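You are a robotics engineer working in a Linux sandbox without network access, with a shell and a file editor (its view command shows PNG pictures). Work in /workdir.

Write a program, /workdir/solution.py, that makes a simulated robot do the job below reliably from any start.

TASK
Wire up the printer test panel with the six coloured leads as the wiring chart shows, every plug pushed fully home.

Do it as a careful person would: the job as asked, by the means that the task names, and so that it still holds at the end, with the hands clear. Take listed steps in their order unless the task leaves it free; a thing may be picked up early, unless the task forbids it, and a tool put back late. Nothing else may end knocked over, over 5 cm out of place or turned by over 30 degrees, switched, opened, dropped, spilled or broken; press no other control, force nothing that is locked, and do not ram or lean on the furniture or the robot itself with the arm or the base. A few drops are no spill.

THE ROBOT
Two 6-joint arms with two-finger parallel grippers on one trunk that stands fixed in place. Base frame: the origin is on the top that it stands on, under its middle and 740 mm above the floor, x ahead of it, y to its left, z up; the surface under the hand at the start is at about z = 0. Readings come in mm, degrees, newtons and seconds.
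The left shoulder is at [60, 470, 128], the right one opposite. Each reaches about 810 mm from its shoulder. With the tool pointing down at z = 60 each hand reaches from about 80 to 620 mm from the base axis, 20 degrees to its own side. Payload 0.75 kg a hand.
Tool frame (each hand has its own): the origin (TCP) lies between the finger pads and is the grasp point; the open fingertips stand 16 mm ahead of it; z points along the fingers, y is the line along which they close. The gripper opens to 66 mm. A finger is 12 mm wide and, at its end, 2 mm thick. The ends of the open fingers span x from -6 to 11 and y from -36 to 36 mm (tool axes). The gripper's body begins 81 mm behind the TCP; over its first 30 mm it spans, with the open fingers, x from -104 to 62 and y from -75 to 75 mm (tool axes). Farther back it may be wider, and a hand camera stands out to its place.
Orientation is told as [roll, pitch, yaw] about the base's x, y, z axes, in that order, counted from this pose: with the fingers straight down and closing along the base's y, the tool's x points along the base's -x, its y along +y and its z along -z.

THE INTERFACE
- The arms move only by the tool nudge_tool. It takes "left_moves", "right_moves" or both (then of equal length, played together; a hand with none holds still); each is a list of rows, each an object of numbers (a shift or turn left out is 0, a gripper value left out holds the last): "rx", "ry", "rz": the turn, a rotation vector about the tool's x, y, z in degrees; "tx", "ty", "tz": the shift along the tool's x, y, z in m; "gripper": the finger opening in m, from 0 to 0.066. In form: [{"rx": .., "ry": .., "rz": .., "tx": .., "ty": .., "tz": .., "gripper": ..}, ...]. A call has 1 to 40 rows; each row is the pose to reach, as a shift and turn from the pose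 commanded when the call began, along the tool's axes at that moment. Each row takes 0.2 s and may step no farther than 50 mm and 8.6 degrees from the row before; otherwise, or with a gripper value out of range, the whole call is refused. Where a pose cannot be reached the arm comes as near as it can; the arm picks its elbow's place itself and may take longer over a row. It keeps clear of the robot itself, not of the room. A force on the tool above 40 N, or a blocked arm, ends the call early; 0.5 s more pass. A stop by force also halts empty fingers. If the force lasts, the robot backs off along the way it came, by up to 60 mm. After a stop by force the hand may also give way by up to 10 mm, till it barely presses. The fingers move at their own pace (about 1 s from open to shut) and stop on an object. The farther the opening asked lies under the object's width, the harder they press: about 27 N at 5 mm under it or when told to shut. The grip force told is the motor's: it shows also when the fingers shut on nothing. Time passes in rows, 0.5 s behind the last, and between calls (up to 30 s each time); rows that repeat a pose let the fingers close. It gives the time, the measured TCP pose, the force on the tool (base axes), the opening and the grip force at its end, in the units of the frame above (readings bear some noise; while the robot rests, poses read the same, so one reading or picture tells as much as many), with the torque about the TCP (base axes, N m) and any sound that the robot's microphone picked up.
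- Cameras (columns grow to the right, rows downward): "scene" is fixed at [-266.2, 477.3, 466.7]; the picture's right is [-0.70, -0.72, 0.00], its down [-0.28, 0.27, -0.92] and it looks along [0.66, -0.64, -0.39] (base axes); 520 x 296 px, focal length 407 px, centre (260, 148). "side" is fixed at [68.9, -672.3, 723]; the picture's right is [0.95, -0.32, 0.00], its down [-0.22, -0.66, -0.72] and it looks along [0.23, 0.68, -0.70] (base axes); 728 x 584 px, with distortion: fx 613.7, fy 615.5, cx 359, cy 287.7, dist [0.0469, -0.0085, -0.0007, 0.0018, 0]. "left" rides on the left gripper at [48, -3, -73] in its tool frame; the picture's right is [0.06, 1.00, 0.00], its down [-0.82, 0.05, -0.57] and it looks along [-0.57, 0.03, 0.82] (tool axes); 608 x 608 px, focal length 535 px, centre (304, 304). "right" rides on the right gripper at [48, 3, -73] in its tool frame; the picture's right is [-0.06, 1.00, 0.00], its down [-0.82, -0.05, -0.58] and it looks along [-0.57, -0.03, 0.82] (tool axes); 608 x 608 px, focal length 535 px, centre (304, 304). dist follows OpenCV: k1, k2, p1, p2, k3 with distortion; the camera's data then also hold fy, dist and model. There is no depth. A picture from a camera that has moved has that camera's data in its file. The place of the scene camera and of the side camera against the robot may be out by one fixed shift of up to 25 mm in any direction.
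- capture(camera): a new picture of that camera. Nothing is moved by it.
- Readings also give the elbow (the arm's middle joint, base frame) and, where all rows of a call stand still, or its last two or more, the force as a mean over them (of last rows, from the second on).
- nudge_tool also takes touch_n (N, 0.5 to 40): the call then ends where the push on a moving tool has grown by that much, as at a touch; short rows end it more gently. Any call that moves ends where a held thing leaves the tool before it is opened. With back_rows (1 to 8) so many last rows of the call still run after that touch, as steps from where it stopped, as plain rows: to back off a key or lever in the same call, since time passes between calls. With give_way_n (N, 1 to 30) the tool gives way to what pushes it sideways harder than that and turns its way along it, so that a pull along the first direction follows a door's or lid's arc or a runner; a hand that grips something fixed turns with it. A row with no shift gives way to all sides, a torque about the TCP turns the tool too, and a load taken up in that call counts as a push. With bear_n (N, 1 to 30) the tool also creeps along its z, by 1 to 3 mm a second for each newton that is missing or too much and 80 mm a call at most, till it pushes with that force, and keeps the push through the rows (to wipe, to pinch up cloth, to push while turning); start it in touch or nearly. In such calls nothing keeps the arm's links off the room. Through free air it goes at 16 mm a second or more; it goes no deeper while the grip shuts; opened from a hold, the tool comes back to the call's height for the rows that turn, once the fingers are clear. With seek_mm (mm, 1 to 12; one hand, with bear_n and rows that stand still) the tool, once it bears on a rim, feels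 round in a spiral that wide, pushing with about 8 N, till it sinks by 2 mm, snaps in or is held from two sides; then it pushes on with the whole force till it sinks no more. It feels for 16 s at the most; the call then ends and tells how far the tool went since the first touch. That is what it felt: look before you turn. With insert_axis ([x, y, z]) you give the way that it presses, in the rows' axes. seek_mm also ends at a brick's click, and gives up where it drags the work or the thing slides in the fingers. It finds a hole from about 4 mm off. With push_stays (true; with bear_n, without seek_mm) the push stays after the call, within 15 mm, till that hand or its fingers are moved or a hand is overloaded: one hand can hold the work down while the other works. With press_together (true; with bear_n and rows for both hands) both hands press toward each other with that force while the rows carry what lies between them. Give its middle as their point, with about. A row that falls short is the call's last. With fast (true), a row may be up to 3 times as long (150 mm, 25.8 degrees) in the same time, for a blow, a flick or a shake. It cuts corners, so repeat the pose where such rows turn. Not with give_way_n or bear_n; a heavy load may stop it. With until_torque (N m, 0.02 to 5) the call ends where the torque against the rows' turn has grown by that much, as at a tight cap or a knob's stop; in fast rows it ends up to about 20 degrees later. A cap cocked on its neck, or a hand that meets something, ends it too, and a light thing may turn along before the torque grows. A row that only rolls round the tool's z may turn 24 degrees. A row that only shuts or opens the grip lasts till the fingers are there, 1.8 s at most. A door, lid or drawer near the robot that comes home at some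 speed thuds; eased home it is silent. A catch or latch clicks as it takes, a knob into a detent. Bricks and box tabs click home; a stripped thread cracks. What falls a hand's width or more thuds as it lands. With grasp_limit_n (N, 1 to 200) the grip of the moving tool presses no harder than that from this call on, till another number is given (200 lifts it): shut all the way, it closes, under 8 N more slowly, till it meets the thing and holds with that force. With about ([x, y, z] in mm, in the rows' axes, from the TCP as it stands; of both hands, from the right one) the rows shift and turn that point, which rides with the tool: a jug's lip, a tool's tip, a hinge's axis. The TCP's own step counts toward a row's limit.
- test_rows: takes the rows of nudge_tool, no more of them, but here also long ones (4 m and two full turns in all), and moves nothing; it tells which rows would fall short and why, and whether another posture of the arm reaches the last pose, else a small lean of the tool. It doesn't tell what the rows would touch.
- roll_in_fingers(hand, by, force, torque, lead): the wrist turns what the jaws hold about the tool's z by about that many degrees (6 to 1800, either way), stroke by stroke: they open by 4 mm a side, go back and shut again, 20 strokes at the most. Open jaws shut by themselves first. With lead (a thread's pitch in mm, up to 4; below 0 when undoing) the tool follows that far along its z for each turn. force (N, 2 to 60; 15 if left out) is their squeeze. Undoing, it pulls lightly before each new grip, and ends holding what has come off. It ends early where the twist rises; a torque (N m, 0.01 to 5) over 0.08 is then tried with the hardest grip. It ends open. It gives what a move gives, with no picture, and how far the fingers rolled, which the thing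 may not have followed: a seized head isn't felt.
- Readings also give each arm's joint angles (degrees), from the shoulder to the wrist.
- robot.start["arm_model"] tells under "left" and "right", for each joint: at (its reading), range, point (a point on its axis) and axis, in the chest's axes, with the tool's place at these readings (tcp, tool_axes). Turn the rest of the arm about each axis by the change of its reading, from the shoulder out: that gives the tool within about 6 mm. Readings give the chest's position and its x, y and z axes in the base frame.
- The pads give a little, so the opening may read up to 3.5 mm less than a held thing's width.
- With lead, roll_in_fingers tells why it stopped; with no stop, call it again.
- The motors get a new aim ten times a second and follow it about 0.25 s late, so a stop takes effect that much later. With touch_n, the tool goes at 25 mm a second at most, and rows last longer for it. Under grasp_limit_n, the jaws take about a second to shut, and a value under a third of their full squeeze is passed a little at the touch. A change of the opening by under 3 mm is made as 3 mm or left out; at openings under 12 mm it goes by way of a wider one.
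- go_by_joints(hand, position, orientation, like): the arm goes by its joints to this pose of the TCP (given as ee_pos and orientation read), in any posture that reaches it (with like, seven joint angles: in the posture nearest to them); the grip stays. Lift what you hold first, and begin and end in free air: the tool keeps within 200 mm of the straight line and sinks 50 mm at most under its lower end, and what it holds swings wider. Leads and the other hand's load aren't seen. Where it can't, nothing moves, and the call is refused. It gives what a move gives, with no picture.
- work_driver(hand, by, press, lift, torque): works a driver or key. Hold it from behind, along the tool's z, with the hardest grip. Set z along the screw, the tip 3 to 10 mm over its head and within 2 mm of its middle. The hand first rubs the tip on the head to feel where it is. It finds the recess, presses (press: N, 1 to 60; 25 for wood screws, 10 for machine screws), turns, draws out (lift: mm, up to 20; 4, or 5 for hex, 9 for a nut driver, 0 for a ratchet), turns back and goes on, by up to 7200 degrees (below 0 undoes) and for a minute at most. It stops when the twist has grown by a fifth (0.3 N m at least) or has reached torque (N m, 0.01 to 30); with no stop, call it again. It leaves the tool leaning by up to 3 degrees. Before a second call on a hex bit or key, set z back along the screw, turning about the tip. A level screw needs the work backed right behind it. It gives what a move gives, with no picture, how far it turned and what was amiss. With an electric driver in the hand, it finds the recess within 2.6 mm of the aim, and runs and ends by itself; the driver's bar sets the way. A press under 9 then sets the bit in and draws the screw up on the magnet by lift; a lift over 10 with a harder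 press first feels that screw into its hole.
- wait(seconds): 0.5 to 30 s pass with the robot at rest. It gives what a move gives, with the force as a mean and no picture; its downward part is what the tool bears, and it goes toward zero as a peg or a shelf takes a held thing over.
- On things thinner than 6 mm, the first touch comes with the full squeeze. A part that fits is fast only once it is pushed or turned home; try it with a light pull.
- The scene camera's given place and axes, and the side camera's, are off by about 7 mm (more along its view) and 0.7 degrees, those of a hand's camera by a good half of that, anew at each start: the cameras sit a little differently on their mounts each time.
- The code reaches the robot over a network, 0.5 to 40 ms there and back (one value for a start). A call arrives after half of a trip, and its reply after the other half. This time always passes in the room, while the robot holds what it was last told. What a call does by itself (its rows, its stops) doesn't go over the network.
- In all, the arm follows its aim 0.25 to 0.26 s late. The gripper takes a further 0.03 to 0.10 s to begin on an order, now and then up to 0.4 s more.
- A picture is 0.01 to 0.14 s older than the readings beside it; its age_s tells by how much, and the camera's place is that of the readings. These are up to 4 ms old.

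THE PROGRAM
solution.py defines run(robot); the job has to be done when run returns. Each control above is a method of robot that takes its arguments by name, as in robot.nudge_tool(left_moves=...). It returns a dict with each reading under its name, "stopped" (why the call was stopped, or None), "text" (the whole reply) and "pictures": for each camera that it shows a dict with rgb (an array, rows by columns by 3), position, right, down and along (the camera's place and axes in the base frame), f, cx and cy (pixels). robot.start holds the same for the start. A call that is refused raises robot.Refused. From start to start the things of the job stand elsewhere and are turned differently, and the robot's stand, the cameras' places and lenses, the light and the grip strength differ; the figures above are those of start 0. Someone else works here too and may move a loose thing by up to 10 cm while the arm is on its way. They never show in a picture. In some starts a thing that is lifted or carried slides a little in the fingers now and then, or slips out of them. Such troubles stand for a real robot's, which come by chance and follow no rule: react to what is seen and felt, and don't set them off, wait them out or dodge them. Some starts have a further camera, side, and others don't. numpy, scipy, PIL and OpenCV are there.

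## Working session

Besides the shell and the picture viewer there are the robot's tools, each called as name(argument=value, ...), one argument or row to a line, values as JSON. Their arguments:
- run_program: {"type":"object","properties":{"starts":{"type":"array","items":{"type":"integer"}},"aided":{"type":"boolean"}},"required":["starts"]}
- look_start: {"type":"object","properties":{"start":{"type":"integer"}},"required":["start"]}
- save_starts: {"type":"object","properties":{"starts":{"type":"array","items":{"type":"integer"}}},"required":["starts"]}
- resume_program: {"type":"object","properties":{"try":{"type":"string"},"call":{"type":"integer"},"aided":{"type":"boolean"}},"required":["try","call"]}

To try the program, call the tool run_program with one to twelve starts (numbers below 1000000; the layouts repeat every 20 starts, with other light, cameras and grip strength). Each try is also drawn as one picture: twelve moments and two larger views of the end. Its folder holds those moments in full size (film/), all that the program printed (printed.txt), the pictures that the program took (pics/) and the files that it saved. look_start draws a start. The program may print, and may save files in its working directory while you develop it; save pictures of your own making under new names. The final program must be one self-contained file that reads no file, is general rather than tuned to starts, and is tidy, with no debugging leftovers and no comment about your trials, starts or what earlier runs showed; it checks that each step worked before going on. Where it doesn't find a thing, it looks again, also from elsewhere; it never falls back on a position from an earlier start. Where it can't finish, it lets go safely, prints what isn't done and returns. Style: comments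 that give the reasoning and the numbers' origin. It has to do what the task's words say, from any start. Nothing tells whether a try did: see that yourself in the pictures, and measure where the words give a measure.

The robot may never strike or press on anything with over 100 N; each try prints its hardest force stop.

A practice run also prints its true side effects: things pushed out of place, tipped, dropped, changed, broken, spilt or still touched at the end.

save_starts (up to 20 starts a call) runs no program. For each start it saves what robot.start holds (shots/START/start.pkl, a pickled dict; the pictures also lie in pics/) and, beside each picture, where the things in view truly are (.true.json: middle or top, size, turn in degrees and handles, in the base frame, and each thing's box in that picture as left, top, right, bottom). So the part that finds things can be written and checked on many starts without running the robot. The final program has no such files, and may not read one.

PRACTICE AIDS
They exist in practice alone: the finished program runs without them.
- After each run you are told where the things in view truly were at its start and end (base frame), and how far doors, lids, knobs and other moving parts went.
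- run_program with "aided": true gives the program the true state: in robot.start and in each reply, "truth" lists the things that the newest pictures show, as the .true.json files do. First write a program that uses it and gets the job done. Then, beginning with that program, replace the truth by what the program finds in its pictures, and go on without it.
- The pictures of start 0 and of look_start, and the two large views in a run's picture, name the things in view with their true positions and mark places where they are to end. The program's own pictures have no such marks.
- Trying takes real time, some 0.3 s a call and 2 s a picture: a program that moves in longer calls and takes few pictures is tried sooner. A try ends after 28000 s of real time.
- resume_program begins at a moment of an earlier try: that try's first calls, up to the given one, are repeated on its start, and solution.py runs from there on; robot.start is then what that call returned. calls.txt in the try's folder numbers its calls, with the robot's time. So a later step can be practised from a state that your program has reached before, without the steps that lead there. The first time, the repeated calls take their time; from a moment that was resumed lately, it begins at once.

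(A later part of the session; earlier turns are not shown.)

```bash
cd /workdir; cat src/b_vision.py
```

```text
# ------------------------------------------------------------------------------------- vision

Fit = namedtuple("Fit", "pose cov count share")


class Picture:
    """A hand camera's picture; free marks the pixels that no finger or held plug covers."""

    def __init__(self, data):
        self.rgb = cv2.GaussianBlur(np.asarray(data["rgb"], np.float32), (0, 0), 0.7)
        self.f = data["f"]
        self.centre = np.array([data["cx"], data["cy"]]) - 0.5
        self.free = np.ones(self.rgb.shape[:2], np.uint8)

    def project(self, frame, points):
        points = apply(frame, points)
        return self.centre + self.f * points[..., :2] / np.maximum(points[..., 2:], 1.0)

    def inside(self, pixels, margin=3):
        return ((pixels > margin) & (pixels < np.array(self.free.shape[::-1]) - margin)).all(-1)

    def sample(self, image, pixels):
        if not pixels.size:
            return np.zeros(pixels.shape[:-1] + image.shape[2:], image.dtype)
        rows = pixels.reshape(-1, pixels.shape[-2], 2).astype(np.float32)
        values = cv2.remap(image, rows, None, cv2.INTER_LINEAR, borderMode=cv2.BORDER_REPLICATE)
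        return values.reshape(pixels.shape[:-1] + image.shape[2:])

    def shows(self, frame, points):
        pixels = self.project(frame, points)
        return self.inside(pixels) & (self.sample(self.free, pixels) > 0)

    def hide(self, polygon):
        corners = [np.round(polygon).astype(np.int32)]
        cv2.fillPoly(self.free, corners, 0)
        cv2.polylines(self.free, corners, True, 0, 8)

    def hide_body(self, frame, corners):
        self.hide(cv2.convexHull(np.float32(self.project(frame, corners)))[:, 0])

    def from_above(self, image, frame, corner, size, step, **how):
        """The image on a level plane of the frame: rows along x, columns along y."""
        camera = np.array([[self.f, 0, self.centre[0]], [0, self.f, self.centre[1]], [0, 0, 1]])
        warp = camera @ np.c_[frame[:3, 1] * step, frame[:3, 0] * step, apply(frame, corner)]
        return cv2.warpPerspective(image, warp, (int(size[1] / step), int(size[0] / step)),
                                   flags=cv2.INTER_NEAREST | cv2.WARP_INVERSE_MAP, **how)

    def silhouette(self, frame, corners, step=3.0):
        """Points every few pixels round a convex body, and their outward normals in the picture."""
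        pixels, depth = self.project(frame, corners), np.maximum(apply(frame, corners)[:, 2], 1.0)
        first = cv2.convexHull(pixels.astype(np.float32), returnPoints=False)[:, 0]
        second = np.roll(first, -1)
        along = pixels[second] - pixels[first]
        length = norm(along, axis=1)
        counts = np.where(length > 5, np.minimum((length - 3) // step + 1, 120), 0).astype(int)
        edge = np.repeat(np.arange(len(first)), counts)
        index = np.arange(len(edge)) - np.repeat(np.cumsum(counts) - counts, counts)
        a, b, length = first[edge], second[edge], length[edge]
        share = (2 + (index + 0.5) / counts[edge] * (length - 4)) / length
        share = share * depth[a] / (share * depth[a] + (1 - share) * depth[b])  # perspective
        return (corners[a] + (corners[b] - corners[a]) * share[:, None],
                along[edge][:, ::-1] * [1, -1] / length[:, None])

    def edges(self, pixels, normals, channels, reach):
        """How far along each normal its channel falls most steeply, and how steeply."""
        offsets = np.arange(-reach - 1.5, reach + 1.6, 0.5)
        lines = pixels[:, None] + offsets[:, None] * normals[:, None]
        across = (normals[:, ::-1] * [1, -1])[:, None]
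        colours = sum(self.sample(self.rgb, lines + k * across) for k in (-1, 0, 1)) / 3
        profile = np.einsum("ntc,nc->nt", colours, channels)
        fall = (profile[:, :-4] - profile[:, 4:]) / 2
        before, fall, after, offsets = fall[:, :-2], fall[:, 1:-1], fall[:, 2:], offsets[3:-3]
        peak = (fall >= before) & (fall > after)
        best = np.where(peak, fall * np.exp(-0.5 * (offsets / reach) ** 2), -1e3).argmax(1)
        a, b, c, peak = (values[np.arange(len(best)), best] for values in (before, fall, after, peak))
        vertex = 0.25 * (a - c) / np.minimum(a - 2 * b + c, -1e-6)
        return offsets[best] + np.where(peak, vertex, 0), np.where(peak, b, 0)


def fit_outline(picture, outline, prior, cov, reach):
    """A thing's pose in the camera's frame, from its edges within reach pixels of the prior's.

    outline(pose) gives points, normals and channels. The search narrows pass by pass, and far or
    faint edges lose their weight, so a cord across the thing does no harm. share is the part of
    the outline that ends within 1.2 pixels of a clear edge.
    """
    frame, information = prior, inv(cov)
    for reach in np.geomspace(max(reach, 3), 2.5, 4):
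        points, normals, channels = outline(frame)
        keep = picture.inside(picture.project(frame, points))
        if keep.sum() < 10:
            return Fit(prior, cov, 0, 0.0)
        points, normals, channels = points[keep], normals[keep], channels[keep]
        pixels = picture.project(frame, points)
        offsets, steepness = picture.edges(pixels, normals, channels, reach)
        found = pixels + offsets[:, None] * normals
        clear = np.clip(steepness / 2 - 1, 0, 1)  # the grain makes slopes of up to 2 a pixel
        for narrowing in (1.2, 0.8, 0.5, 0.4):
            seen = apply(frame, points)
            miss = ((found - picture.project(frame, points)) * normals).sum(1)
            slope = np.c_[normals, -(normals * seen[:, :2]).sum(1) / seen[:, 2]]
            slope = picture.f / seen[:, 2:] * slope @ frame[:3, :3]
            slope = np.c_[slope, np.cross(points, slope)]
            weight = clear * np.clip(1 - (miss / max(1.2, reach * narrowing)) ** 2, 0, 1) ** 2
            weight /= max(1, reach / 3) ** 2
            normal = slope.T @ (slope * weight[:, None]) + information
            pull = slope.T @ (weight * miss) - information @ untwist(inv(prior) @ frame)
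            frame = frame @ twist(np.linalg.solve(normal, pull))
    good = (np.abs(miss) < 1.2) & (clear > 0.5)
    return Fit(frame, inv(normal), int(good.sum()), float(good.mean()))


def join(parts):
    """One outline out of (points, normals, channel, which to keep)."""
    parts = [(points[keep], normals[keep], np.tile(channel, (int(keep.sum()), 1)))
             for points, normals, channel, keep in parts]
    empty = np.zeros((0, 3)), np.zeros((0, 2)), np.zeros((0, 3))
    return [np.concatenate(column) for column in zip(empty, *parts)]


def fit_fingers(picture, tool, opening):
    """The tool's pose in the camera's frame. The camera may sit 7 mm off in any direction, which
    is 40 pixels, so all such shifts are scored first by how much darker the fingers' side is."""
    def outline(frame):
        parts = []
        for side in (1, -1):
            corners = finger_corners(opening, side)
            for i, count in ((0, 30), (1, 12), (3, 30)):
                along = np.diff(picture.project(frame, corners[i:i + 2]), axis=0)[0]
                points = np.linspace(corners[i], corners[i + 1], count + 4)[2:-2]
                normals = np.tile(side * along[::-1] * [1, -1] / norm(along), (count, 1))
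                parts.append((points, normals, -np.ones(3) / 3, np.ones(count, bool)))
        return join(parts)

    points, normals, _ = outline(tool)
    shifts = grid(*[np.arange(-10, 10.1, 0.8)] * 3)
    pixels = picture.project(tool, points + shifts[:, None])
    light = np.log(picture.rgb.mean(2) + 10)
    contrast = (picture.sample(light, pixels + 4 * normals)
                - picture.sample(light, pixels - 4 * normals))
    score = np.clip(contrast, -0.3, 0.3).mean(1)
    return fit_outline(picture, outline, tool @ pose(*shifts[score.argmax()]), spread(3, 0.3), 8)


def socket_edges(picture, frame, socket, empty):
    """A socket's edges as (points, normals, channel): its dark slot, its cream frame or block."""
    y, half = socket.y, socket.half_slot
    if empty:
        slot = grid((0,), (y - half, y + half), (SLOT_Z - 3, SLOT_Z + 3))
        yield (*picture.silhouette(frame, slot), -CREAM)
    if socket.on_device:
        yield (*picture.silhouette(frame, grid((0, 13), (y - 13, y + 13), (0, 31.7))), CREAM)
    else:
        rim = grid((0,), (y - 10, y + 10), (SLOT_Z - 8, SLOT_Z + 8))
        yield (*picture.silhouette(frame, rim), CREAM)


def fit_panel(picture, prior, cov, filled, slack):
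    """The panel's pose from the sockets in view, which may be up to slack mm off."""
    def outline(frame):
        parts, eye = [], inv(frame)[:3, 3]
        for socket in SOCKETS:
            centre = mouth(socket)[:3, 3]
            if apply(frame, centre)[2] < 40 or not picture.inside(picture.project(frame, centre), -40):
                continue
            for points, normals, channel in socket_edges(picture, frame, socket, socket not in filled):
                keep = picture.shows(frame, points)
                for other in filled:
                    keep &= ~blocked(eye, points, (-21, other.y - 8.8, SLOT_Z - 5.8),
                                     (0, other.y + 8.8, SLOT_Z + 5.8))
                parts.append((points, normals, channel, keep))
        return join(parts)

    away = norm(inv(prior)[[0, 2], 3] - [0, SLOT_Z])
    return fit_outline(picture, outline, prior, cov, np.clip(slack * picture.f / away, 8, 24))


def socket_template(on_device, filled):
    """Points of a socket that are cream, none of them behind its plug, and dark points round it."""
    if on_device:
        cream = np.r_[grid((0,), (-10, 0, 10), (28,)), grid((2,), (-11, 11), (31.7,))]
        low = grid((0,), (-10.5, 10.5), (5, 20))
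        dark = np.r_[grid((-4,), (-18, 18), (0,)), grid((0,), (-27, 27), (12, 24))]
    else:
        cream = grid((0,), (-8, -4, 0, 4, 8), (25.8,))
        low = np.r_[grid((0,), (-8.6, 8.6), (20,)), grid((0,), (-8, 8), (13.5,))]
        dark = np.r_[grid((0,), (-14, 14), (13, 20, 26)), grid((0,), (-12, 12), (7,))]
    return (cream if filled else np.r_[cream, low]), dark


def search_panel(picture, guess, filled, degrees):
    """Fits of the panel within 130 x 170 mm and so many degrees of the guess, the best first."""
    corner, size = np.array([-190, -510, 0]), (380, 1020)
    light = np.log(np.maximum(picture.rgb @ CREAM, 0) + 12)
    light = np.where(picture.free > 0, light, np.nan).astype(np.float32)
    likeness = {}
    for kind in {(socket.on_device, socket in filled) for socket in SOCKETS}:
        cream, dark = (np.array([picture.from_above(light, guess, corner + point, size, 1.0,
                                                    borderValue=np.nan) for point in points])
                       for points in socket_template(*kind))
        known = (np.isnan(cream).sum(0) <= 1) & (np.isnan(dark).sum(0) <= 3)
        cream, dark = np.sort(np.nan_to_num(cream), 0), np.sort(np.nan_to_num(dark), 0)
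        contrast = known * np.clip(cream[1:3].mean(0) - dark[-3:-1].mean(0), 0, 1)
        widened = cv2.dilate(cv2.GaussianBlur(contrast, (0, 0), 1.2), np.ones((9, 9)))
        # A place in view that is no socket counts against a pose that puts one there.
        likeness[kind] = (cv2.GaussianBlur(widened, (0, 0), 2)
                          - 0.2 * cv2.erode(known.astype(np.float32), np.ones((9, 9))))
    x, y = np.mgrid[-130:131:2, -170:171:2]
    yaws = np.radians(np.arange(-degrees, degrees + 1))
    pivot = np.clip(inv(guess)[1, 3], -300, 300)  # turned about the sockets in view, they stay put

    def votes(socket, yaw):
        rows = np.round(x - (socket.y - pivot) * np.sin(yaw) - corner[0]).astype(int)
        columns = np.round(y + pivot + (socket.y - pivot) * np.cos(yaw) - corner[1]).astype(int)
        return likeness[socket.on_device, socket in filled][np.clip(rows, 0, size[0] - 1), columns]

    score = np.array([sum(votes(socket, yaw) for socket in SOCKETS) for yaw in yaws])
    fits = []
    for _ in range(6):
        turn, i, j = np.unravel_index(score.argmax(), score.shape)
        start = guess @ pose(x[i, j], y[i, j] + pivot, yaw=np.degrees(yaws[turn])) @ pose(y=-pivot)
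        score[:, np.hypot((x - x[i, j]) / 3, y - y[i, j]) < 14] = -9
        cov = spread((15, 15, 8), (3.5, 3.5, 6), inv(start)[:3, 3])
        # Seen from above, a block's front and top merge, which leaves x open by about 10.
        best = max((fit_panel(picture, start @ pose(shift), cov, filled, 6) for shift in (-10, -3, 4)),
                   key=merit)
        fits.append(fit_panel(picture, best.pose, cov, filled, 6))
    return sorted(fits, key=merit, reverse=True)


def merit(fit):
    """Outline points that were found, less a fine for those that were not."""
    return fit.count - 0.7 * (fit.count / fit.share - fit.count) if fit.count else -np.inf


def fit_plug(picture, lead, prior, cov, slack, nose=True, held=False):
    """A plug's pose from the outlines of its body and nose, but for where cord and nose join."""
    def outline(frame):
        eye = inv(frame)[:3, 3]
        points, normals = picture.silhouette(frame, BODY)
        keep = ~(blocked(eye, points, (-40, -2.8, -2.8), (-10, 2.8, 2.8))
                 | blocked(eye, points, (10, -6, -3.3), (18, 6, 3.3)))
        parts = [(points, normals, lead.channel, keep & (held | picture.shows(frame, points)))]
        if nose:
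            points, normals = picture.silhouette(frame, nose_corners(lead))
            keep = ~blocked(eye, points, (-10.5, -8.5, -5.5), (10.5, 8.5, 5.5))
            parts.append((points, normals, CREAM, keep & (held | picture.shows(frame, points))))
        return join(parts)

    return fit_outline(picture, outline, prior, cov, slack * picture.f / max(prior[2, 3], 40))


def colour_masks(picture, white_balance):
    rgb = picture.rgb * np.float32(white_balance)
    hue, saturation, value = cv2.split(cv2.cvtColor(rgb / 255, cv2.COLOR_RGB2HSV))
    hue -= 6 * (picture.rgb[..., 0] > 250)  # where red is clipped, orange would pass for yellow
    masks = {colour: ((hue - low) % 360 < high - low) & (saturation > least) & (value > 0.22)
             for colour, (low, high, least) in HUES.items()}
    masks["white"] = (saturation < 0.3) & (value > 0.56) & (rgb[..., 0] > 125)
    return {colour: np.float32(mask & (picture.free > 0)) for colour, mask in masks.items()}


class MatView:
    """A picture of the mat with the panel's pose in it, split into the leads' colours."""

    def __init__(self, picture, panel):
        self.picture, self.panel = picture, panel
        # Most of the mat is bare, so its median colour gives the light's strength and cast.
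        points = grid(np.arange(-210, -10, 5), np.arange(-360, 360, 5), (0,))
        points = points[picture.shows(panel, points)]
        mat = picture.sample(picture.rgb, picture.project(panel, points))
        self.masks = colour_masks(picture, MAT_RGB / np.median(mat, 0) if len(mat) > 20 else 1)
        self.anything = np.maximum.reduce(list(self.masks.values()))

    def plugs(self, lead):
        """Poses of the lead's plugs that lie on the mat, in the panel's frame."""
        step, corner = 0.75, np.array([-330.0, -450.0, 6.0])
        own, anything = (self.picture.from_above(mask, self.panel, corner, (322, 900), step)
                         for mask in (self.masks[lead.colour], self.anything))
        bridged = anything * cv2.morphologyEx(own, cv2.MORPH_CLOSE, np.ones((9, 9)))  # cords on top
        thickness = cv2.distanceTransform(np.uint8(bridged), cv2.DIST_L2, 5) * step
        thickness = cv2.GaussianBlur(thickness, (0, 0), 2)
        x, y = np.indices(thickness.shape) * step + corner[:2, None, None]
        # Cords are 2 in radius, plugs 5 or more. The mat comes first: the table may share a colour.
        rank = np.float32((thickness > 3.6) * (thickness + 100 * (ground(x, y) == 0)))
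        found = []
        for _ in range(8):
            i, j = np.unravel_index(rank.argmax(), rank.shape)
            if not rank[i, j]:
                break
            cv2.circle(rank, (int(j), int(i)), int(14 / step), 0, -1)
            fit = self.fit_at(lead, x[i, j], y[i, j])
            if fit.share > 0.55 and fit.count > 15:
                plug = inv(self.panel) @ fit.pose
                if all(distance(plug, other) > 12 for other in found):
                    found.append(plug)
        return found

    def fit_at(self, lead, x, y):
        """Tries all headings, flat and on edge: colour inside, nose ahead and cord behind."""
        picture, own, cream = self.picture, self.masks[lead.colour], self.masks["white"]
        eye, level = inv(self.panel)[:3, 3], ground(x, y)
        x, y = (x, y) + (eye[:2] - (x, y)) * level / eye[2]  # along the line of sight
        shifts = grid(range(-4, 5, 2), range(-4, 5, 2), (0,))
        moved = (picture.project(self.panel, shifts + (x, y, 5))
                 - picture.project(self.panel, (x, y, 5)))[:, None]
        best = -np.inf, None, None

        def cover(mask, pixels):
            return picture.sample(mask, pixels + moved).mean(1)

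        for on_edge, yaw in itertools.product((0, 1), range(0, 360, 10)):
            frame = self.panel @ pose(x, y, level + 5 + 3 * on_edge, roll=90 * on_edge, yaw=yaw)
            points, normals = picture.silhouette(frame, grid((-10, 10), (-8, 8), (-5, 5)), 4)
            if len(points) < 8:
                continue
            rim, margin = picture.project(frame, points), 1.3 * picture.f / frame[2, 3] * normals
            score = cover(own, rim - margin) - cover(own, rim + margin) - 0.05 * on_edge
            score += 0.25 * cover(cream, picture.project(frame, grid((14.5, 16), (-2.5, 0, 2.5), (1,))))
            score += 0.2 * cover(own, picture.project(frame, grid((-16, -20, -24), (0,), (0,))))
            score -= 0.25 * cover(own, picture.project(frame, grid((22, 25), (0,), (0,))))
            if score.max() > best[0]:
                shift = self.panel[:3, :3] @ shifts[score.argmax()]
                best = score.max(), pose(*shift) @ frame, on_edge
        _, frame, on_edge = best
        if frame is None:
            return Fit(None, None, 0, 0.0)
        cov = spread((3, 1, 3), (6, 12, 6)) if on_edge else spread((3, 3, 1), (6, 6, 12))
        return fit_plug(picture, lead, frame, cov, 2.5)

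    def clutter(self, points, plug):
        """The share of the points (panel frame) that show a lead, this plug and its cord apart."""
        eye = inv(self.panel @ plug)[:3, 3]
        beyond = eye + 1.5 * (apply(inv(plug), points) - eye)
        own = (blocked(eye, beyond, (-11, -9, -6), (19, 9, 6))
               | blocked(eye, beyond, (-30, -3.5, -4), (-10, 3.5, 4)))
        covered = self.picture.sample(self.anything, self.picture.project(self.panel, points))
        return float(np.mean(np.where(self.picture.shows(self.panel, points), covered, 0.5) * ~own))

    def clear_place(self, near, allowed):
        """An allowed spot on the mat, as near to the given one as can be with 28 bare all round."""
        step, corner = 2.0, np.array([-250.0, -390.0, 8.0])
        bare = self.picture.from_above(self.picture.free * np.uint8(self.anything == 0), self.panel,
                                       corner, (250, 780), step)
        clearance = cv2.distanceTransform(bare, cv2.DIST_L2, 5) * step
        x, y = np.indices(bare.shape) * step + corner[:2, None, None]
        cost = np.hypot(x - near[0], y - near[1]) + 12 * np.maximum(28 - clearance, 0)
        usable = (clearance > 10) & (-195 < x) & (x < -60) & (np.abs(y) < 345)
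        spots = np.c_[x[usable], y[usable]][np.argsort(cost[usable])]
        for spot in spots[::4]:
            if allowed(pose(*spot)):
                return pose(*spot)
        raise Setback("no bare spot is found on the mat")


def read_chart(picture):
    """The leads' colours in the order of the chart's rows, or None.

    Each row joins the box's socket and the device of one name by a bar in the lead's colour.
    Every column of pixels that crosses five coloured bars on paper casts a vote. The white bar
    is the gap between the others; with no gap, its thin outline tells whether it comes first.
    """
    bright = picture.rgb[picture.rgb.min(2) >= np.percentile(picture.rgb.min(2), 92)]
    balance = 225 / np.median(bright, 0)
    # The hand cameras stand on their heads, so the rows are reversed.
    masks = {colour: mask[::-1] for colour, mask in colour_masks(picture, balance).items()}
    rgb = (picture.rgb * balance)[::-1]
    paper = rgb.min(2) > np.maximum(0.75 * rgb.max(2), 55)  # grey, also where it lies in shade
    on_paper = np.roll(paper, 9, 0) & np.roll(paper, -9, 0)
    votes = []
    for column in range(0, paper.shape[1], 3):
        rows = {colour: np.flatnonzero(masks[colour][:, column] * on_paper[:, column]) for colour in HUES}
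        if any(len(found) < 2 or np.ptp(found) > 16 for found in rows.values()):
            continue
        order = sorted(rows, key=lambda colour: rows[colour].mean())
        gaps = np.diff([rows[colour].mean() for colour in order])
        above = rgb[int(rows[order[0]].mean() - np.median(gaps)) + np.arange(-6, 7), column, 1]
        at_end = 0 if above.min() < 0.9 * np.median(above) else 5
        order.insert(gaps.argmax() + 1 if gaps.max() > 1.5 * np.median(gaps) else at_end, "white")
        votes.append(tuple(order))
    note("  votes", len(votes), len(set(votes)))
    return max(set(votes), key=votes.count) if len(votes) >= 5 else None
```

```bash
cd /workdir; cat src/c_arms.py
```

```text
# --------------------------------------------------------------------------------------- arms

JOINTS = [0, 1, 3, 4, 5, 6]  # of the seven that are listed, the third never turns
# The hand cameras' stated places and turns (rotation vectors) in the tool frame.
MOUNTS = {"left": (48.0, -2.9, -73.0, -0.4895, -0.4612, 1.4597),
          "right": (47.7, 3.0, -72.7, -0.4687, -0.4977, 1.5744)}
# From the waist to the last wrist joint: how far friction keeps each joint short of its command
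# (degrees), and its stiffness (N m a degree), as the joint and force readings give them.
FRICTION = np.radians([0.33, 0.65, 0.65, 0.2, 0.17, 0.3])
STIFFNESS = np.degrees([1.25, 6.0, 5.5, 1.2, 2.2, 0.5])
WAIST_LEAD = np.radians(6.9)  # the robot stops an arm as blocked with a joint 7.5 degrees behind
# By the arm model, upper arm and forearm together and the distance from the wrist to the TCP.
ARM_LENGTH, HAND_LENGTH = 606.0, 200.0


class Chain:
    """An arm's kinematics in the base frame, from the robot's own arm model."""

    def __init__(self, model, chest):
        self.rest = np.radians(model["at"])[JOINTS]
        self.points = np.array(model["point"])[JOINTS] + chest
        self.axes = np.array(model["axis"])[JOINTS]
        self.axes /= norm(self.axes, axis=1)[:, None]
        self.low, self.high = np.radians(model["range"])[JOINTS].T
        turn = Rotation.from_matrix(np.transpose(model["tool_axes"])).as_rotvec()
        self.tool = twist(np.r_[np.add(model["tcp"], chest), turn])

    def forward(self, joints):
        """The tool's pose and Jacobian."""
        turns = Rotation.from_rotvec(self.axes * (joints - self.rest)[:, None]).as_matrix()
        frame, axes, points = np.eye(4), [], []
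        for axis, point, turn in zip(self.axes, self.points, turns):
            axes.append(frame[:3, :3] @ axis)
            points.append(apply(frame, point))
            frame[:3, 3] += frame[:3, :3] @ (point - turn @ point)
            frame[:3, :3] = frame[:3, :3] @ turn
        frame = frame @ self.tool
        return frame, np.c_[np.cross(axes, frame[:3, 3] - points), axes].T

    def inverse(self, target, joints):
        """Joint angles near the given ones that reach the target, and the miss in mm."""
        scale = np.array([1, 1, 1, 200, 200, 200])
        for _ in range(40):
            frame, jacobian = self.forward(joints)
            turn = Rotation.from_matrix(target[:3, :3] @ frame[:3, :3].T).as_rotvec()
            error = scale * np.r_[target[:3, 3] - frame[:3, 3], turn]
            if np.abs(error).max() < 0.01:
                break
            jacobian = jacobian * scale[:, None]
            step = np.linalg.solve(jacobian.T @ jacobian + 4 * np.eye(6), jacobian.T @ error)
            joints = np.clip(joints + step * min(1, 0.35 / np.abs(step).max()), self.low, self.high)
        return joints, np.abs(error).max()


class Rig:
    """Both arms and the panel's pose in the base frame, with one covariance for a Kalman filter.

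    Its 30 states are, for each arm, six joint offsets and the camera's mount, then the panel.
    """

    def __init__(self, robot):
        self.robot, self.reply = robot, robot.start
        # Only where to look first: on the table ahead, where the hands work at ease.
        self.panel = pose(400, -30, MAT_THICKNESS)
        self.arms = Arm(self, "left"), Arm(self, "right")
        self.doubt_everything()

    def call(self, control, **arguments):
        try:
            return getattr(self.robot, control)(**arguments)
        except self.robot.Refused as refusal:
            raise Setback(f"{control} was refused: {refusal}") from None

    def doubt_everything(self):
        """Joints read a few degrees off, the fingers have placed the cameras, the mat is level."""
        arm = np.r_[np.radians([2, 1.5, 1.5, 3.5, 2.5, 3.5]), 0.4, 0.4, 0.5, np.radians([0.3] * 3)]
        self.cov = np.diag(np.r_[arm, arm, 80, 80, 0.7, np.radians([0.1, 0.1, 8])] ** 2)
        self.panel = pose(*self.panel[:2, 3], MAT_THICKNESS, yaw=angles(self.panel)[2])
        for arm in self.arms:
            arm.offsets = np.zeros(6)

    def doubt_panel(self, mm, degrees):
        self.cov[24:, 24:] += spread((mm, mm, 0), (0, 0, degrees))

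    def other(self, arm):
        return self.arms[arm is self.arms[0]]


class Arm:
    """One arm and its camera. Poses are in the panel's frame, unless they are called read or aim."""

    def __init__(self, rig, side):
        self.rig, self.side = rig, side
        self.sign = 1 if side == "left" else -1
        self.states = np.r_[np.arange(12) + (0 if side == "left" else 12), 24:30]
        self.chain = Chain(rig.reply["arm_model"][side], np.array(rig.reply["chest position"]))
        self.offsets = np.zeros(6)  # true joint angles less the read ones
        self.mount = twist(np.array(MOUNTS[side]))
        self.aim, self.aim_known = self.read_pose(), True  # rows count from the last command
        # For each joint, what a command must add: a constant, and friction the way it last went.
        self.drag = np.c_[np.zeros(6), FRICTION]
        self.drag_cov = np.tile(np.diag(np.radians([0.4, 0.15]) ** 2), (6, 1, 1))
        self.way = np.zeros(6)
        # The lead in the fingers, its plug in the tool frame, where that may be let go of, and
        # the socket that it is on its way into.
        self.lead = self.held = self.origin = self.bound_for = None

    def reading(self, name):
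        return np.array(self.rig.reply[f"{self.side}_{name}"], float)

    def read_pose(self):
        return pose(*self.reading("ee_pos"), *self.reading("orientation")) @ DOWN

    def joints(self):
        """The read pose has finer figures than the read joint angles."""
        return self.chain.inverse(self.read_pose(), np.radians(self.reading("joint angles"))[JOINTS])[0]

    def tool(self):
        return inv(self.rig.panel) @ self.chain.forward(self.joints() + self.offsets)[0]

    def spare_reach(self, tool):
        """How much farther the wrist could go from the shoulder."""
        wrist = apply(self.rig.panel @ tool, (0, 0, -HAND_LENGTH))
        return ARM_LENGTH - norm(wrist - self.chain.points[1])

    def send(self, aims, opening=None):
        """Commands the aims, in calls of 40 rows within a row's limits of 50 mm and 8.6 degrees."""
        aims = subdivide(self.aim, aims, 47, 8.3)
        for first in range(0, len(aims), 40):
            rows = []
            for aim in aims[first:first + 40]:
                step = untwist(inv(self.aim) @ aim)
                values = np.r_[step[:3] / 1000, np.degrees(step[3:])].tolist()
                rows.append(dict(zip(("tx", "ty", "tz", "rx", "ry", "rz"), values)))
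                if opening is not None:
                    rows[-1]["gripper"] = opening / 1000
            self.rig.reply = self.rig.call("nudge_tool", **{f"{self.side}_moves": rows})
            self.aim = aim
            if self.rig.reply["stopped"]:
                for arm in self.rig.arms:  # a stop resets the commands of both
                    arm.aim, arm.aim_known = arm.read_pose(), False
                raise Setback(f"the {self.side} arm was stopped: {self.rig.reply['stopped']}")

    def grip(self, opening):
        self.send([self.aim], opening)

    def command(self, joints, way, force=(0, 0, 0)):
        """The aim that brings the joints to these readings and has the tool push with the force."""
        jacobian = self.chain.forward(joints)[1]
        # Beyond 380 mm from the shoulder the arm sags, and its weight adds to the friction.
        stretch = max(0, abs(jacobian[2, 1]) - 380) / 200
        sag = stretch * np.radians([0, -0.6 + 0.2 * way[1], 0.3, 0, 0, 0])
        give = jacobian[:3].T @ self.rig.panel[:3, :3] / 1000 / STIFFNESS[:, None]  # for each N
        lead = self.drag[:, 0] + self.drag[:, 1] * way + sag + give @ force
        # What the soft waist cannot bear is led along the arm; the socket takes the side load.
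        lead -= give[:, 1] * (lead[0] - np.clip(lead[0], -WAIST_LEAD, WAIST_LEAD)) / give[0, 1]
        return self.chain.forward(joints + lead)[0]

    def move(self, *stops, step=30, opening=None, force=None):
        """Takes the tool through the stops at step mm a row, easing into the last one.

        Each joint's command leads by its friction. In free air (no force given), what is still
        missing at the end refines that lead.
        """
        joints = start = turned = self.joints()
        poses = [self.tool()] + subdivide(self.tool(), stops, step, 6.5)
        poses[-1:] = [between(poses[-2], poses[-1], share) for share in (0.55, 0.85, 1)]
        aims = []
        for target in poses[1:]:
            joints = self.chain.inverse(self.rig.panel @ target, joints + self.offsets)[0] - self.offsets
            # What was learnt in one posture no longer holds some 30 degrees on.
            self.drag[:, 0] *= np.exp(-np.abs(joints - turned).max() / np.radians(30))
            moving = np.abs(joints - turned) > np.radians(0.06)
            self.way = np.where(moving, np.sign(joints - turned), self.way)
            turned = np.where(moving, joints, turned)
            aims.append(self.command(joints, self.way, (0, 0, 0) if force is None else force))
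        self.send(aims, opening)
        if force is None and self.aim_known:
            if distance(self.tool(), stops[-1]) > 14:
                self.aim_known = False
                raise Setback(f"the {self.side} hand does not get where it should")
            # After a fast move the joints coast, which says little about their friction.
            noise = 0.07 if step < 8 else 0.25 if len(stops) == 1 else 0.6
            self.learn_drag(joints - self.joints(), self.joints() - start, np.radians(noise))

    def learn_drag(self, missing, travel, noise):
        for drag, cov, way, short, far in zip(self.drag, self.drag_cov, self.way, missing, travel):
            cov[0, 0] += min(np.radians(0.3), 0.03 * abs(far) + np.radians(0.06)) ** 2
            # A joint that has stuck tells nothing, unless it should have moved.
            if max(far * way, short * way) > np.radians(0.1):
                slope = np.array([1, way])
                gain = cov @ slope / (slope @ cov @ slope + noise ** 2)
                drag += gain * np.clip(short, -0.015, 0.015)  # more comes from a touch
                cov -= np.outer(gain, slope @ cov)

    def regain_aim(self):
        """After a stop the last command is unsure; a move by joints to where it is sets it."""
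        if not self.aim_known:
            self.aim = self.read_pose()
            self.rig.reply = self.rig.call(
                "go_by_joints", hand=self.side, position=self.aim[:3, 3].tolist(),
                orientation=angles(self.aim @ DOWN).tolist(), like=self.reading("joint angles").tolist())
            self.aim_known = True

    def relax(self):
        """Takes any push off the tool, so that the hand does not jump when it lets go."""
        self.way = np.zeros(6)
        self.send([self.command(self.joints(), self.way)])

    def capture(self):
        return Picture(self.rig.call("capture", camera=self.side)["pictures"][self.side])

    def look(self):
        picture = self.capture()
        for side in (1, -1):
            corners = finger_corners(self.reading("grip_width"), side)
            far, tip, near = np.split(picture.project(inv(self.mount), corners), (1, 4))
            far, near = tip[0] + 4 * (far - tip[0]), tip[2] + 8 * (near - tip[2])
            picture.hide(np.r_[far, tip, near, [[near[0, 0], 2000], [far[0, 0], 2000]]])
        return picture

    def expect_panel(self):
        """The panel in the camera's frame, its slopes by the filter's states, and the noise."""
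        joints = self.joints() + self.offsets

        def seen(change):
            camera = self.chain.forward(joints + change[:6])[0] @ self.mount @ twist(change[6:12])
            return inv(camera) @ self.rig.panel @ twist(change[12:])

        panel, slopes = seen(np.zeros(18)), np.zeros((6, 30))
        slopes[:, self.states] = np.transpose([untwist(inv(panel) @ seen(change)) / 1e-4
                                               for change in 1e-4 * np.eye(18)])
        # Constant offsets explain the hand's pose only to about 1 mm and a third of a degree.
        return panel, slopes, spread(0.9, 0.35, apply(inv(panel), (0, 0, 120)))

    def surprise(self, fit):
        """By how many standard deviations a fit of the panel differs from what is expected."""
        panel, slopes, noise = self.expect_panel()
        error = untwist(inv(panel) @ fit.pose)
        return np.sqrt(error @ inv(slopes @ self.rig.cov @ slopes.T + noise + fit.cov) @ error)

    def learn(self, fit):
        """An iterated Kalman update by a fit of the panel in this arm's picture."""
        rig, total = self.rig, np.zeros(30)
        for _ in range(3):
            panel, slopes, noise = self.expect_panel()
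            gain = rig.cov @ slopes.T @ inv(slopes @ rig.cov @ slopes.T + noise + fit.cov)
            change = gain @ (untwist(inv(panel) @ fit.pose) + slopes @ total) - total
            total += change
            for arm in rig.arms:
                arm.offsets = arm.offsets + change[arm.states[:6]]
                arm.mount = arm.mount @ twist(change[arm.states[6:12]])
            rig.panel = rig.panel @ twist(change[24:])
        rig.cov = rig.cov - gain @ slopes @ rig.cov
```

```bash
cd /workdir; sed -n 1,330p src/d_job.py
```

```text
# ---------------------------------------------------------------------------------------- job

SPARE_REACH = 22  # with less, the elbow is within 30 degrees of straight
# A plug meets its catch about 2.5 deep and then jumps to within 1 of home; a look is good to 0.5.
SNAP, HOME = 4.5, NOSE - 1.0
# The gripper's body and camera in the tool frame, where they come nearest to the work.
HAND = np.r_[grid((-104, 62), (-75, 75), (-81,)), grid((70,), (-25, 25), (-65,))]
FINGERTIPS = pose(-3.5, 0, -16)  # the tool in the frame of the point between its fingertips

# The cords are stiff: wired at both ends, one stands in an arc and covers what lies under it. In
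# this order of rows and ends no arc closes over a plug that is still to be taken.
ORDER = [BOX[1], DEVICES[1], BOX[0], BOX[2], DEVICES[0], DEVICES[2],
         BOX[4], DEVICES[4], BOX[5], BOX[3], DEVICES[5], DEVICES[3]]

# A hold is the tool in the frame of its plug: fingertips 2 behind the middle and 2 above the mat.
# The hand leans back over the cord, which keeps its body off the box, lets the camera see into the
# slot and adds reach. Beyond 35 degrees the camera would come too near the cords. Just to move a
# plug the hand may also stand upright or, where the wrist cannot turn so far, face the other way.
HOLDS = [pose(-2, 0, -0.3, pitch=-lean, yaw=yaw) @ DOWN @ FINGERTIPS
         for lean, yaw in ((25, 0), (35, 0), (10, 0), (0, 0), (10, 180), (-10, 180))]
PUSHING_HOLDS = HOLDS[:2]

Hand = namedtuple("Hand", "arm hold")
Entry = namedtuple("Entry", "shift opening")


def on_edge(plug):
    """Tilted by more than atan(16 / 10), a plug rests on its narrow side."""
    return abs(plug[2, 1]) > np.sin(np.arctan(1.6))


def squared(plug):
    """The plug's pose with as much of its tilt as the hand follows: none within the 8 degrees
    that a fit may be off, and no more than keeps the lower fingertip off the mat."""
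    roll, pitch, yaw = angles(plug)
    roll = 0 if on_edge(plug) else (roll + 90) % 180 - 90
    roll, pitch = (np.clip(angle, -most, most) * (abs(angle) > 8)
                   for angle, most in ((roll, 30), (pitch, 15)))
    x, y, z = plug[:3, 3]
    return pose(x, y, max(z, ground(x, y) + 4.3 + abs(roll) / 5), roll, pitch, yaw)


def partner(socket):
    return (BOX if socket.on_device else DEVICES)[socket.row]


def note(*things):
    pass


def show(matrix):
    return np.r_[matrix[:3, 3], angles(matrix)].round(1)


class Job:
    def __init__(self, robot):
        self.rig = Rig(robot)
        self.leads = []      # by the chart's rows
        self.loose = {}      # for each lead, where its loose plugs were last seen
        self.filled = set()  # sockets with a plug in them
        self.home = set()    # sockets whose plug was fully home at the last look
        self.parked = set()
        self.retries = 0     # of the step at hand
        self.upset = self.handled = False

    # Finding the way about

    def sight(self, arm, picture, share=0.7):
        """The panel's pose in the picture if it is about where it is expected, else None."""
        expected, slopes, noise = arm.expect_panel()
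        cov = 2 * (slopes @ self.rig.cov @ slopes.T + noise)
        fit = fit_panel(picture, expected, cov, self.filled, 4)
        note("  sight", arm.side, fit.count, round(fit.share, 2), "surprise", round(arm.surprise(fit), 1))
        if fit.count < 20 or fit.share < share or arm.surprise(fit) > 8:
            return None
        arm.learn(fit)
        return fit.pose

    def must_sight(self, arm, picture, share=0.7):
        panel = self.sight(arm, picture, share)
        if panel is None:
            raise Setback("the panel is not seen where it was")
        return panel

    def search(self, arm):
        """Looks for the panel afresh. A row of like sockets also fits one place on, so the best
        fit has to stand out from those that lie elsewhere."""
        picture = arm.look()
        fits = search_panel(picture, arm.expect_panel()[0], self.filled, 18)
        # Even such a fit gives the true tilt and heading, so a second search from it is sharper.
        fits += search_panel(picture, fits[0].pose, self.filled, 1)
        best = max(fits, key=merit)
        rivals = [merit(fit) for fit in fits if distance(best.pose, fit.pose) > 20]
        note("  search", arm.side, round(merit(best)), round(max(rivals, default=0)), best.count, round(best.share, 2))
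        if best.count < 70 or best.share < 0.85 or merit(best) < 1.15 * max(rivals, default=0):
            return None
        return best

    def room(self, arm, tool):
        """The arm's spare reach at this pose; none where a joint's range or the work is in the
        way. Cords hang up to 25 high, and motor shafts stand 54 high behind the sockets."""
        hand = apply(tool, HAND)
        if ((hand[:, 2] < np.where(hand[:, 0] > -15, 60, 30)).any()
                or arm.chain.inverse(self.rig.panel @ tool, arm.joints())[1] > 1):
            return min(0, arm.spare_reach(tool))
        return arm.spare_reach(tool)

    def ease(self, hand, *plugs):
        """The least room that the hand has with the plug at these poses, and lifted over them."""
        return min(self.room(hand.arm, pose(z=z) @ plug @ hand.hold) for plug in plugs for z in (0, 45))

    def choose_hand(self, holds, *plugs):
        """The first of the holds that serves for all these poses, with its better arm, or None."""
        for hold in holds:
            hand = max((Hand(arm, hold) for arm in self.rig.arms), key=lambda h: self.ease(h, *plugs))
            note("  ease", hand.arm.side, show(hold @ inv(DOWN))[4:], round(self.ease(hand, *plugs)))
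            if self.ease(hand, *plugs) > SPARE_REACH:
                return hand
        return None

    def within_reach(self, arm, x, y, tool, spare=SPARE_REACH + 25):
        """From (x, y), the nearest place toward the arm's side where it holds the tool at ease."""
        while arm.spare_reach(pose(x, y) @ tool) < spare and y * arm.sign < 330:
            y += 10 * arm.sign
        return x, y

    def lookout(self, arm, x, y):
        """A tool pose whose picture spans the mat round (x, y) and the sockets behind it. Where
        the arm is short of reach, the hand looks in from its own side."""
        back = np.clip(x - 88, -230, -140)
        for roll in (0, 8, 16, 24):
            tool = (pose(y=y, roll=-roll * arm.sign)
                    @ pose(back, 0, 175, pitch=11 + 0.15 * (back + 140)) @ DOWN)
            if arm.spare_reach(tool) > 40:
                break
        while arm.spare_reach(tool) < SPARE_REACH and tool[1, 3] * arm.sign < 400:
            tool = pose(y=10 * arm.sign) @ tool
        return tool

    def park(self, arm):
        """Off to its own side, at least 280 from the robot's middle, with the panel in view."""
        if arm not in self.parked:
            out = max(240, 280 - arm.sign * self.rig.panel[1, 3])
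            roll = min(np.degrees(np.arctan2(out - 180, 260)), 30)
            arm.move(pose(z=max(0, 90 - arm.tool()[2, 3])) @ arm.tool(),
                     pose(-140, out * arm.sign, 190, -roll * arm.sign, 10) @ DOWN, opening=66)
            self.parked.add(arm)

    def engage(self, arm):
        self.park(self.rig.other(arm))
        self.parked.discard(arm)

    def find_mount(self, arm):
        """Places the camera against the fingers, by the median of three fits of their outline."""
        self.park(arm)
        fits = []
        for opening in (66, 45, 24, 56, 34, 16):
            arm.grip(opening)
            fits.append(fit_fingers(arm.capture(), inv(arm.mount), arm.reading("grip_width")))
            note("  mount", opening, round(fits[-1].share, 2), show(inv(fits[-1].pose)))
            if sum(fit.share > 0.7 for fit in fits) == 3:
                break
        errors = [untwist(inv(fit.pose @ arm.mount)) for fit in sorted(fits, key=merit)[-3:]]
        arm.mount = arm.mount @ twist(np.median(errors, 0))
        arm.grip(66)

    def calibrate(self):
        """Learns the panel's pose and each arm's offsets from three views that have to agree."""
        self.rig.doubt_everything()
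        for arm in self.rig.arms:
            self.engage(arm)
            views = 0
            for y in (230, 120, 10, 170, 60, 330):
                arm.move(self.lookout(arm, -60, y * arm.sign), opening=66)
                fit = self.search(arm)
                if fit and arm.surprise(fit) > 8:
                    raise Setback("the views of the panel do not agree")
                if fit:
                    arm.learn(fit)
                    note(show(self.rig.panel), np.degrees(arm.offsets).round(2))
                    views += 1
                if views == 3:
                    break
            else:
                raise Setback("the panel is not found")
        self.parked.clear()

    def read_leads(self):
        for y, arm in itertools.product((30, 100), self.rig.arms[::-1]):
            self.engage(arm)
            tool = pose(-110, y * arm.sign, 190, pitch=-35) @ DOWN
            if arm.spare_reach(tool) < SPARE_REACH:
                continue
            arm.move(tool, opening=66)
            colours = read_chart(arm.look())
            if colours:
                # A nose fits its slot with 0.6 to spare on each side.
                self.leads = [Lead(colour, CHANNELS[colour], half - 0.6)
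                              for colour, half in zip(colours, HALF_SLOTS)]
                self.loose = {lead: [] for lead in self.leads}
                print("Chart:", ", ".join(f"{a} {b}" for a, b in zip(LABELS, colours)))
                return
        raise Setback("the chart cannot be read")

    def view_mat(self, arm, x, y):
        self.parked.discard(arm)
        arm.move(self.lookout(arm, x, y), opening=66)
        picture = arm.look()
        panel = self.must_sight(arm, picture, 0.8)
        for socket in self.filled:
            picture.hide_body(panel @ plugged(socket), BODY)
        return MatView(picture, panel)

    def survey(self, x, y):
        """Looks at the mat round (x, y) and brings what is known of the plugs there up to date.
        The hand at work keeps the job of looking while it can do so without much of a slant."""
        def ease(arm):
            return arm.spare_reach(pose(x - 88, y, 175) @ DOWN) + 90 * (arm not in self.parked)

        arm = max(self.rig.arms, key=ease)
        self.engage(arm)
        view = self.view_mat(arm, x, y)
        for lead, before in self.loose.items():
            if self.missing(lead):
                found = view.plugs(lead)
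                self.loose[lead] = found + [
                    plug for plug in before if not view.picture.shows(view.panel @ plug, BODY).all()
                    and all(distance(plug, other) > 15 for other in found)]
        return view

    def missing(self, lead):
        row = self.leads.index(lead)
        return len({BOX[row], DEVICES[row]} - self.filled)

    def find_plug(self, socket):
        """The loose plug for the socket, and a view with that plug near its middle. Of two, the
        one that lies toward the socket's end of the lead is taken, so the cord makes no loop."""
        lead = self.leads[socket.row]
        side = np.sign(socket.y)
        sweep = [(x, side * y) for x, ys in ((-60, (80, 280, 180)), (-170, (180, 320, 40, -120)),
                                             (-60, (-80, -280))) for y in ys]
        view, centre = None, None
        for _ in range(len(sweep) + 4):
            plugs = self.loose[lead]
            if plugs and (len(plugs) >= self.missing(lead) or not sweep):
                plug = max(plugs, key=lambda plug: plug[1, 3] * (socket.y - partner(socket).y))
                if view and norm(plug[:2, 3] - centre) < 50:
                    note("PLUG", socket.name, lead.colour, show(plug), len(plugs))
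                    self.loose[lead] = [other for other in plugs if other is not plug]
                    return view, plug
                centre = plug[:2, 3]
            elif sweep:
                centre = np.array(sweep.pop(0))
            else:
                break
            view = self.survey(*centre)
        raise Setback(f"no loose {lead.colour} plug is found")

    # Taking and laying a plug

    def choose_entry(self, view, plug):
        """Where along the plug, and how wide open, the fingers come down on the least of any
        cord. They slide to their place from there, which pushes a cord off the plug."""
        def cost(entry):
            across = np.arange(9, entry.opening / 2 + 3, 1.5)
            swept = grid(np.arange(-8, 4.1, 2) + entry.shift, np.r_[across, -across], (-3, 4, 11))
            swept = apply(squared(plug), swept)
            return (view.clutter(swept, plug) + (swept[:, 0].max() > -2)
                    + (abs(entry.shift) + 30 - entry.opening) / 500)

        entries = sorted((Entry(shift, opening) for shift in range(-8, 17, 4) for opening in (30, 24)),
                         key=cost)
        note("  entry", [(tuple(c), round(float(cost(c)), 3)) for c in entries[:3]], round(cost(Entry(0, 30)), 3))
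        return entries[self.retries]

    def approach(self, hand, lead, plug, entry):
        """Brings the open fingers to just over the plug, and gives its pose as seen from there."""
        arm = hand.arm
        # At the first look the fingertips are still above all that stands on the panel.
        for back, height, step in ((30, 65, 30), (0, 13, 10)):
            along = entry.shift + back * np.sign(hand.hold[0, 0])
            tool = pose(z=height) @ squared(plug) @ pose(along) @ hand.hold
            arm.move(tool, step=step, opening=entry.opening)
            if not back and distance(arm.tool(), tool) > 4:  # the fingers pass the plug by 4 or more
                arm.move(tool, step=4)
            picture = arm.look()
            self.sight(arm, picture)
            camera = arm.tool() @ arm.mount
            fit = fit_plug(picture, lead, inv(camera) @ plug, spread((3, 3, 2), (6, 6, 6)), 4)
            plug = camera @ fit.pose
            note("  close", height, show(plug), fit.count, round(fit.share, 2), "tool", show(inv(squared(plug)) @ arm.tool() @ inv(hand.hold))[:3])
            if fit.share < 0.5:
                raise Setback(f"the {lead.colour} plug is not where it was")
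        self.handled = True
        return plug

    def take(self, hand, lead, plug, entry):
        arm, hold = hand
        plug = self.approach(hand, lead, plug, entry)
        for shift in sorted({entry.shift, 0}, key=abs, reverse=True):
            arm.move(squared(plug) @ pose(shift) @ hold, step=4)
        note("  down", show(inv(squared(plug)) @ arm.tool() @ inv(hold)))
        if distance(arm.tool(), squared(plug) @ hold) > 6:
            raise Setback(f"the fingers do not get round the {lead.colour} plug")
        # The fingers square and centre the plug; its place along them and its pitch stay.
        off = hold @ inv(arm.tool()) @ plug
        arm.held = inv(hold) @ pose(off[0, 3], 0, off[2, 3], pitch=angles(off)[1])
        arm.lead, arm.origin, arm.bound_for = lead, arm.tool(), None
        arm.grip(0)
        self.inspect(arm)

    def topple(self, hand, lead, plug, side):
        """Pushes over a plug that stands on edge, with a finger pad against its top 5."""
        plug = squared(self.approach(hand, lead, plug, Entry(0, 30)))
        hand.arm.move(plug @ pose(z=5) @ hand.hold, step=4)
        hand.arm.move(plug @ pose(0, 26 * side, 8) @ hand.hold, step=3)
        hand.arm.move(plug @ pose(0, 26 * side, 50) @ hand.hold, step=12)
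        self.loose[lead].append(plug)
        note("TOPPLE", show(plug))

    def inspect(self, arm, nose=True):
        """A picture in which the held plug is fitted anew, since it may slide, and then masked."""
        picture, prior = arm.look(), inv(arm.mount) @ arm.held
        fit = fit_plug(picture, arm.lead, prior, spread(0.5, 1.5), 1, nose, held=True)
        if fit.share < 0.85:
            wide = fit_plug(picture, arm.lead, prior, spread((3, 1, 3), (3, 10, 3)), 4, nose, held=True)
            fit = max(fit, wide, key=merit)
        note("  held", show(HOLDS[0] @ arm.mount @ fit.pose), fit.count, round(fit.share, 2), arm.reading("grip_width"))
        # The pads give, so the 16 wide plug reads about 15; with a cord beside it, 17 or more.
        if fit.share < 0.4 or not 12 < arm.reading("grip_width") < 16.5:
```

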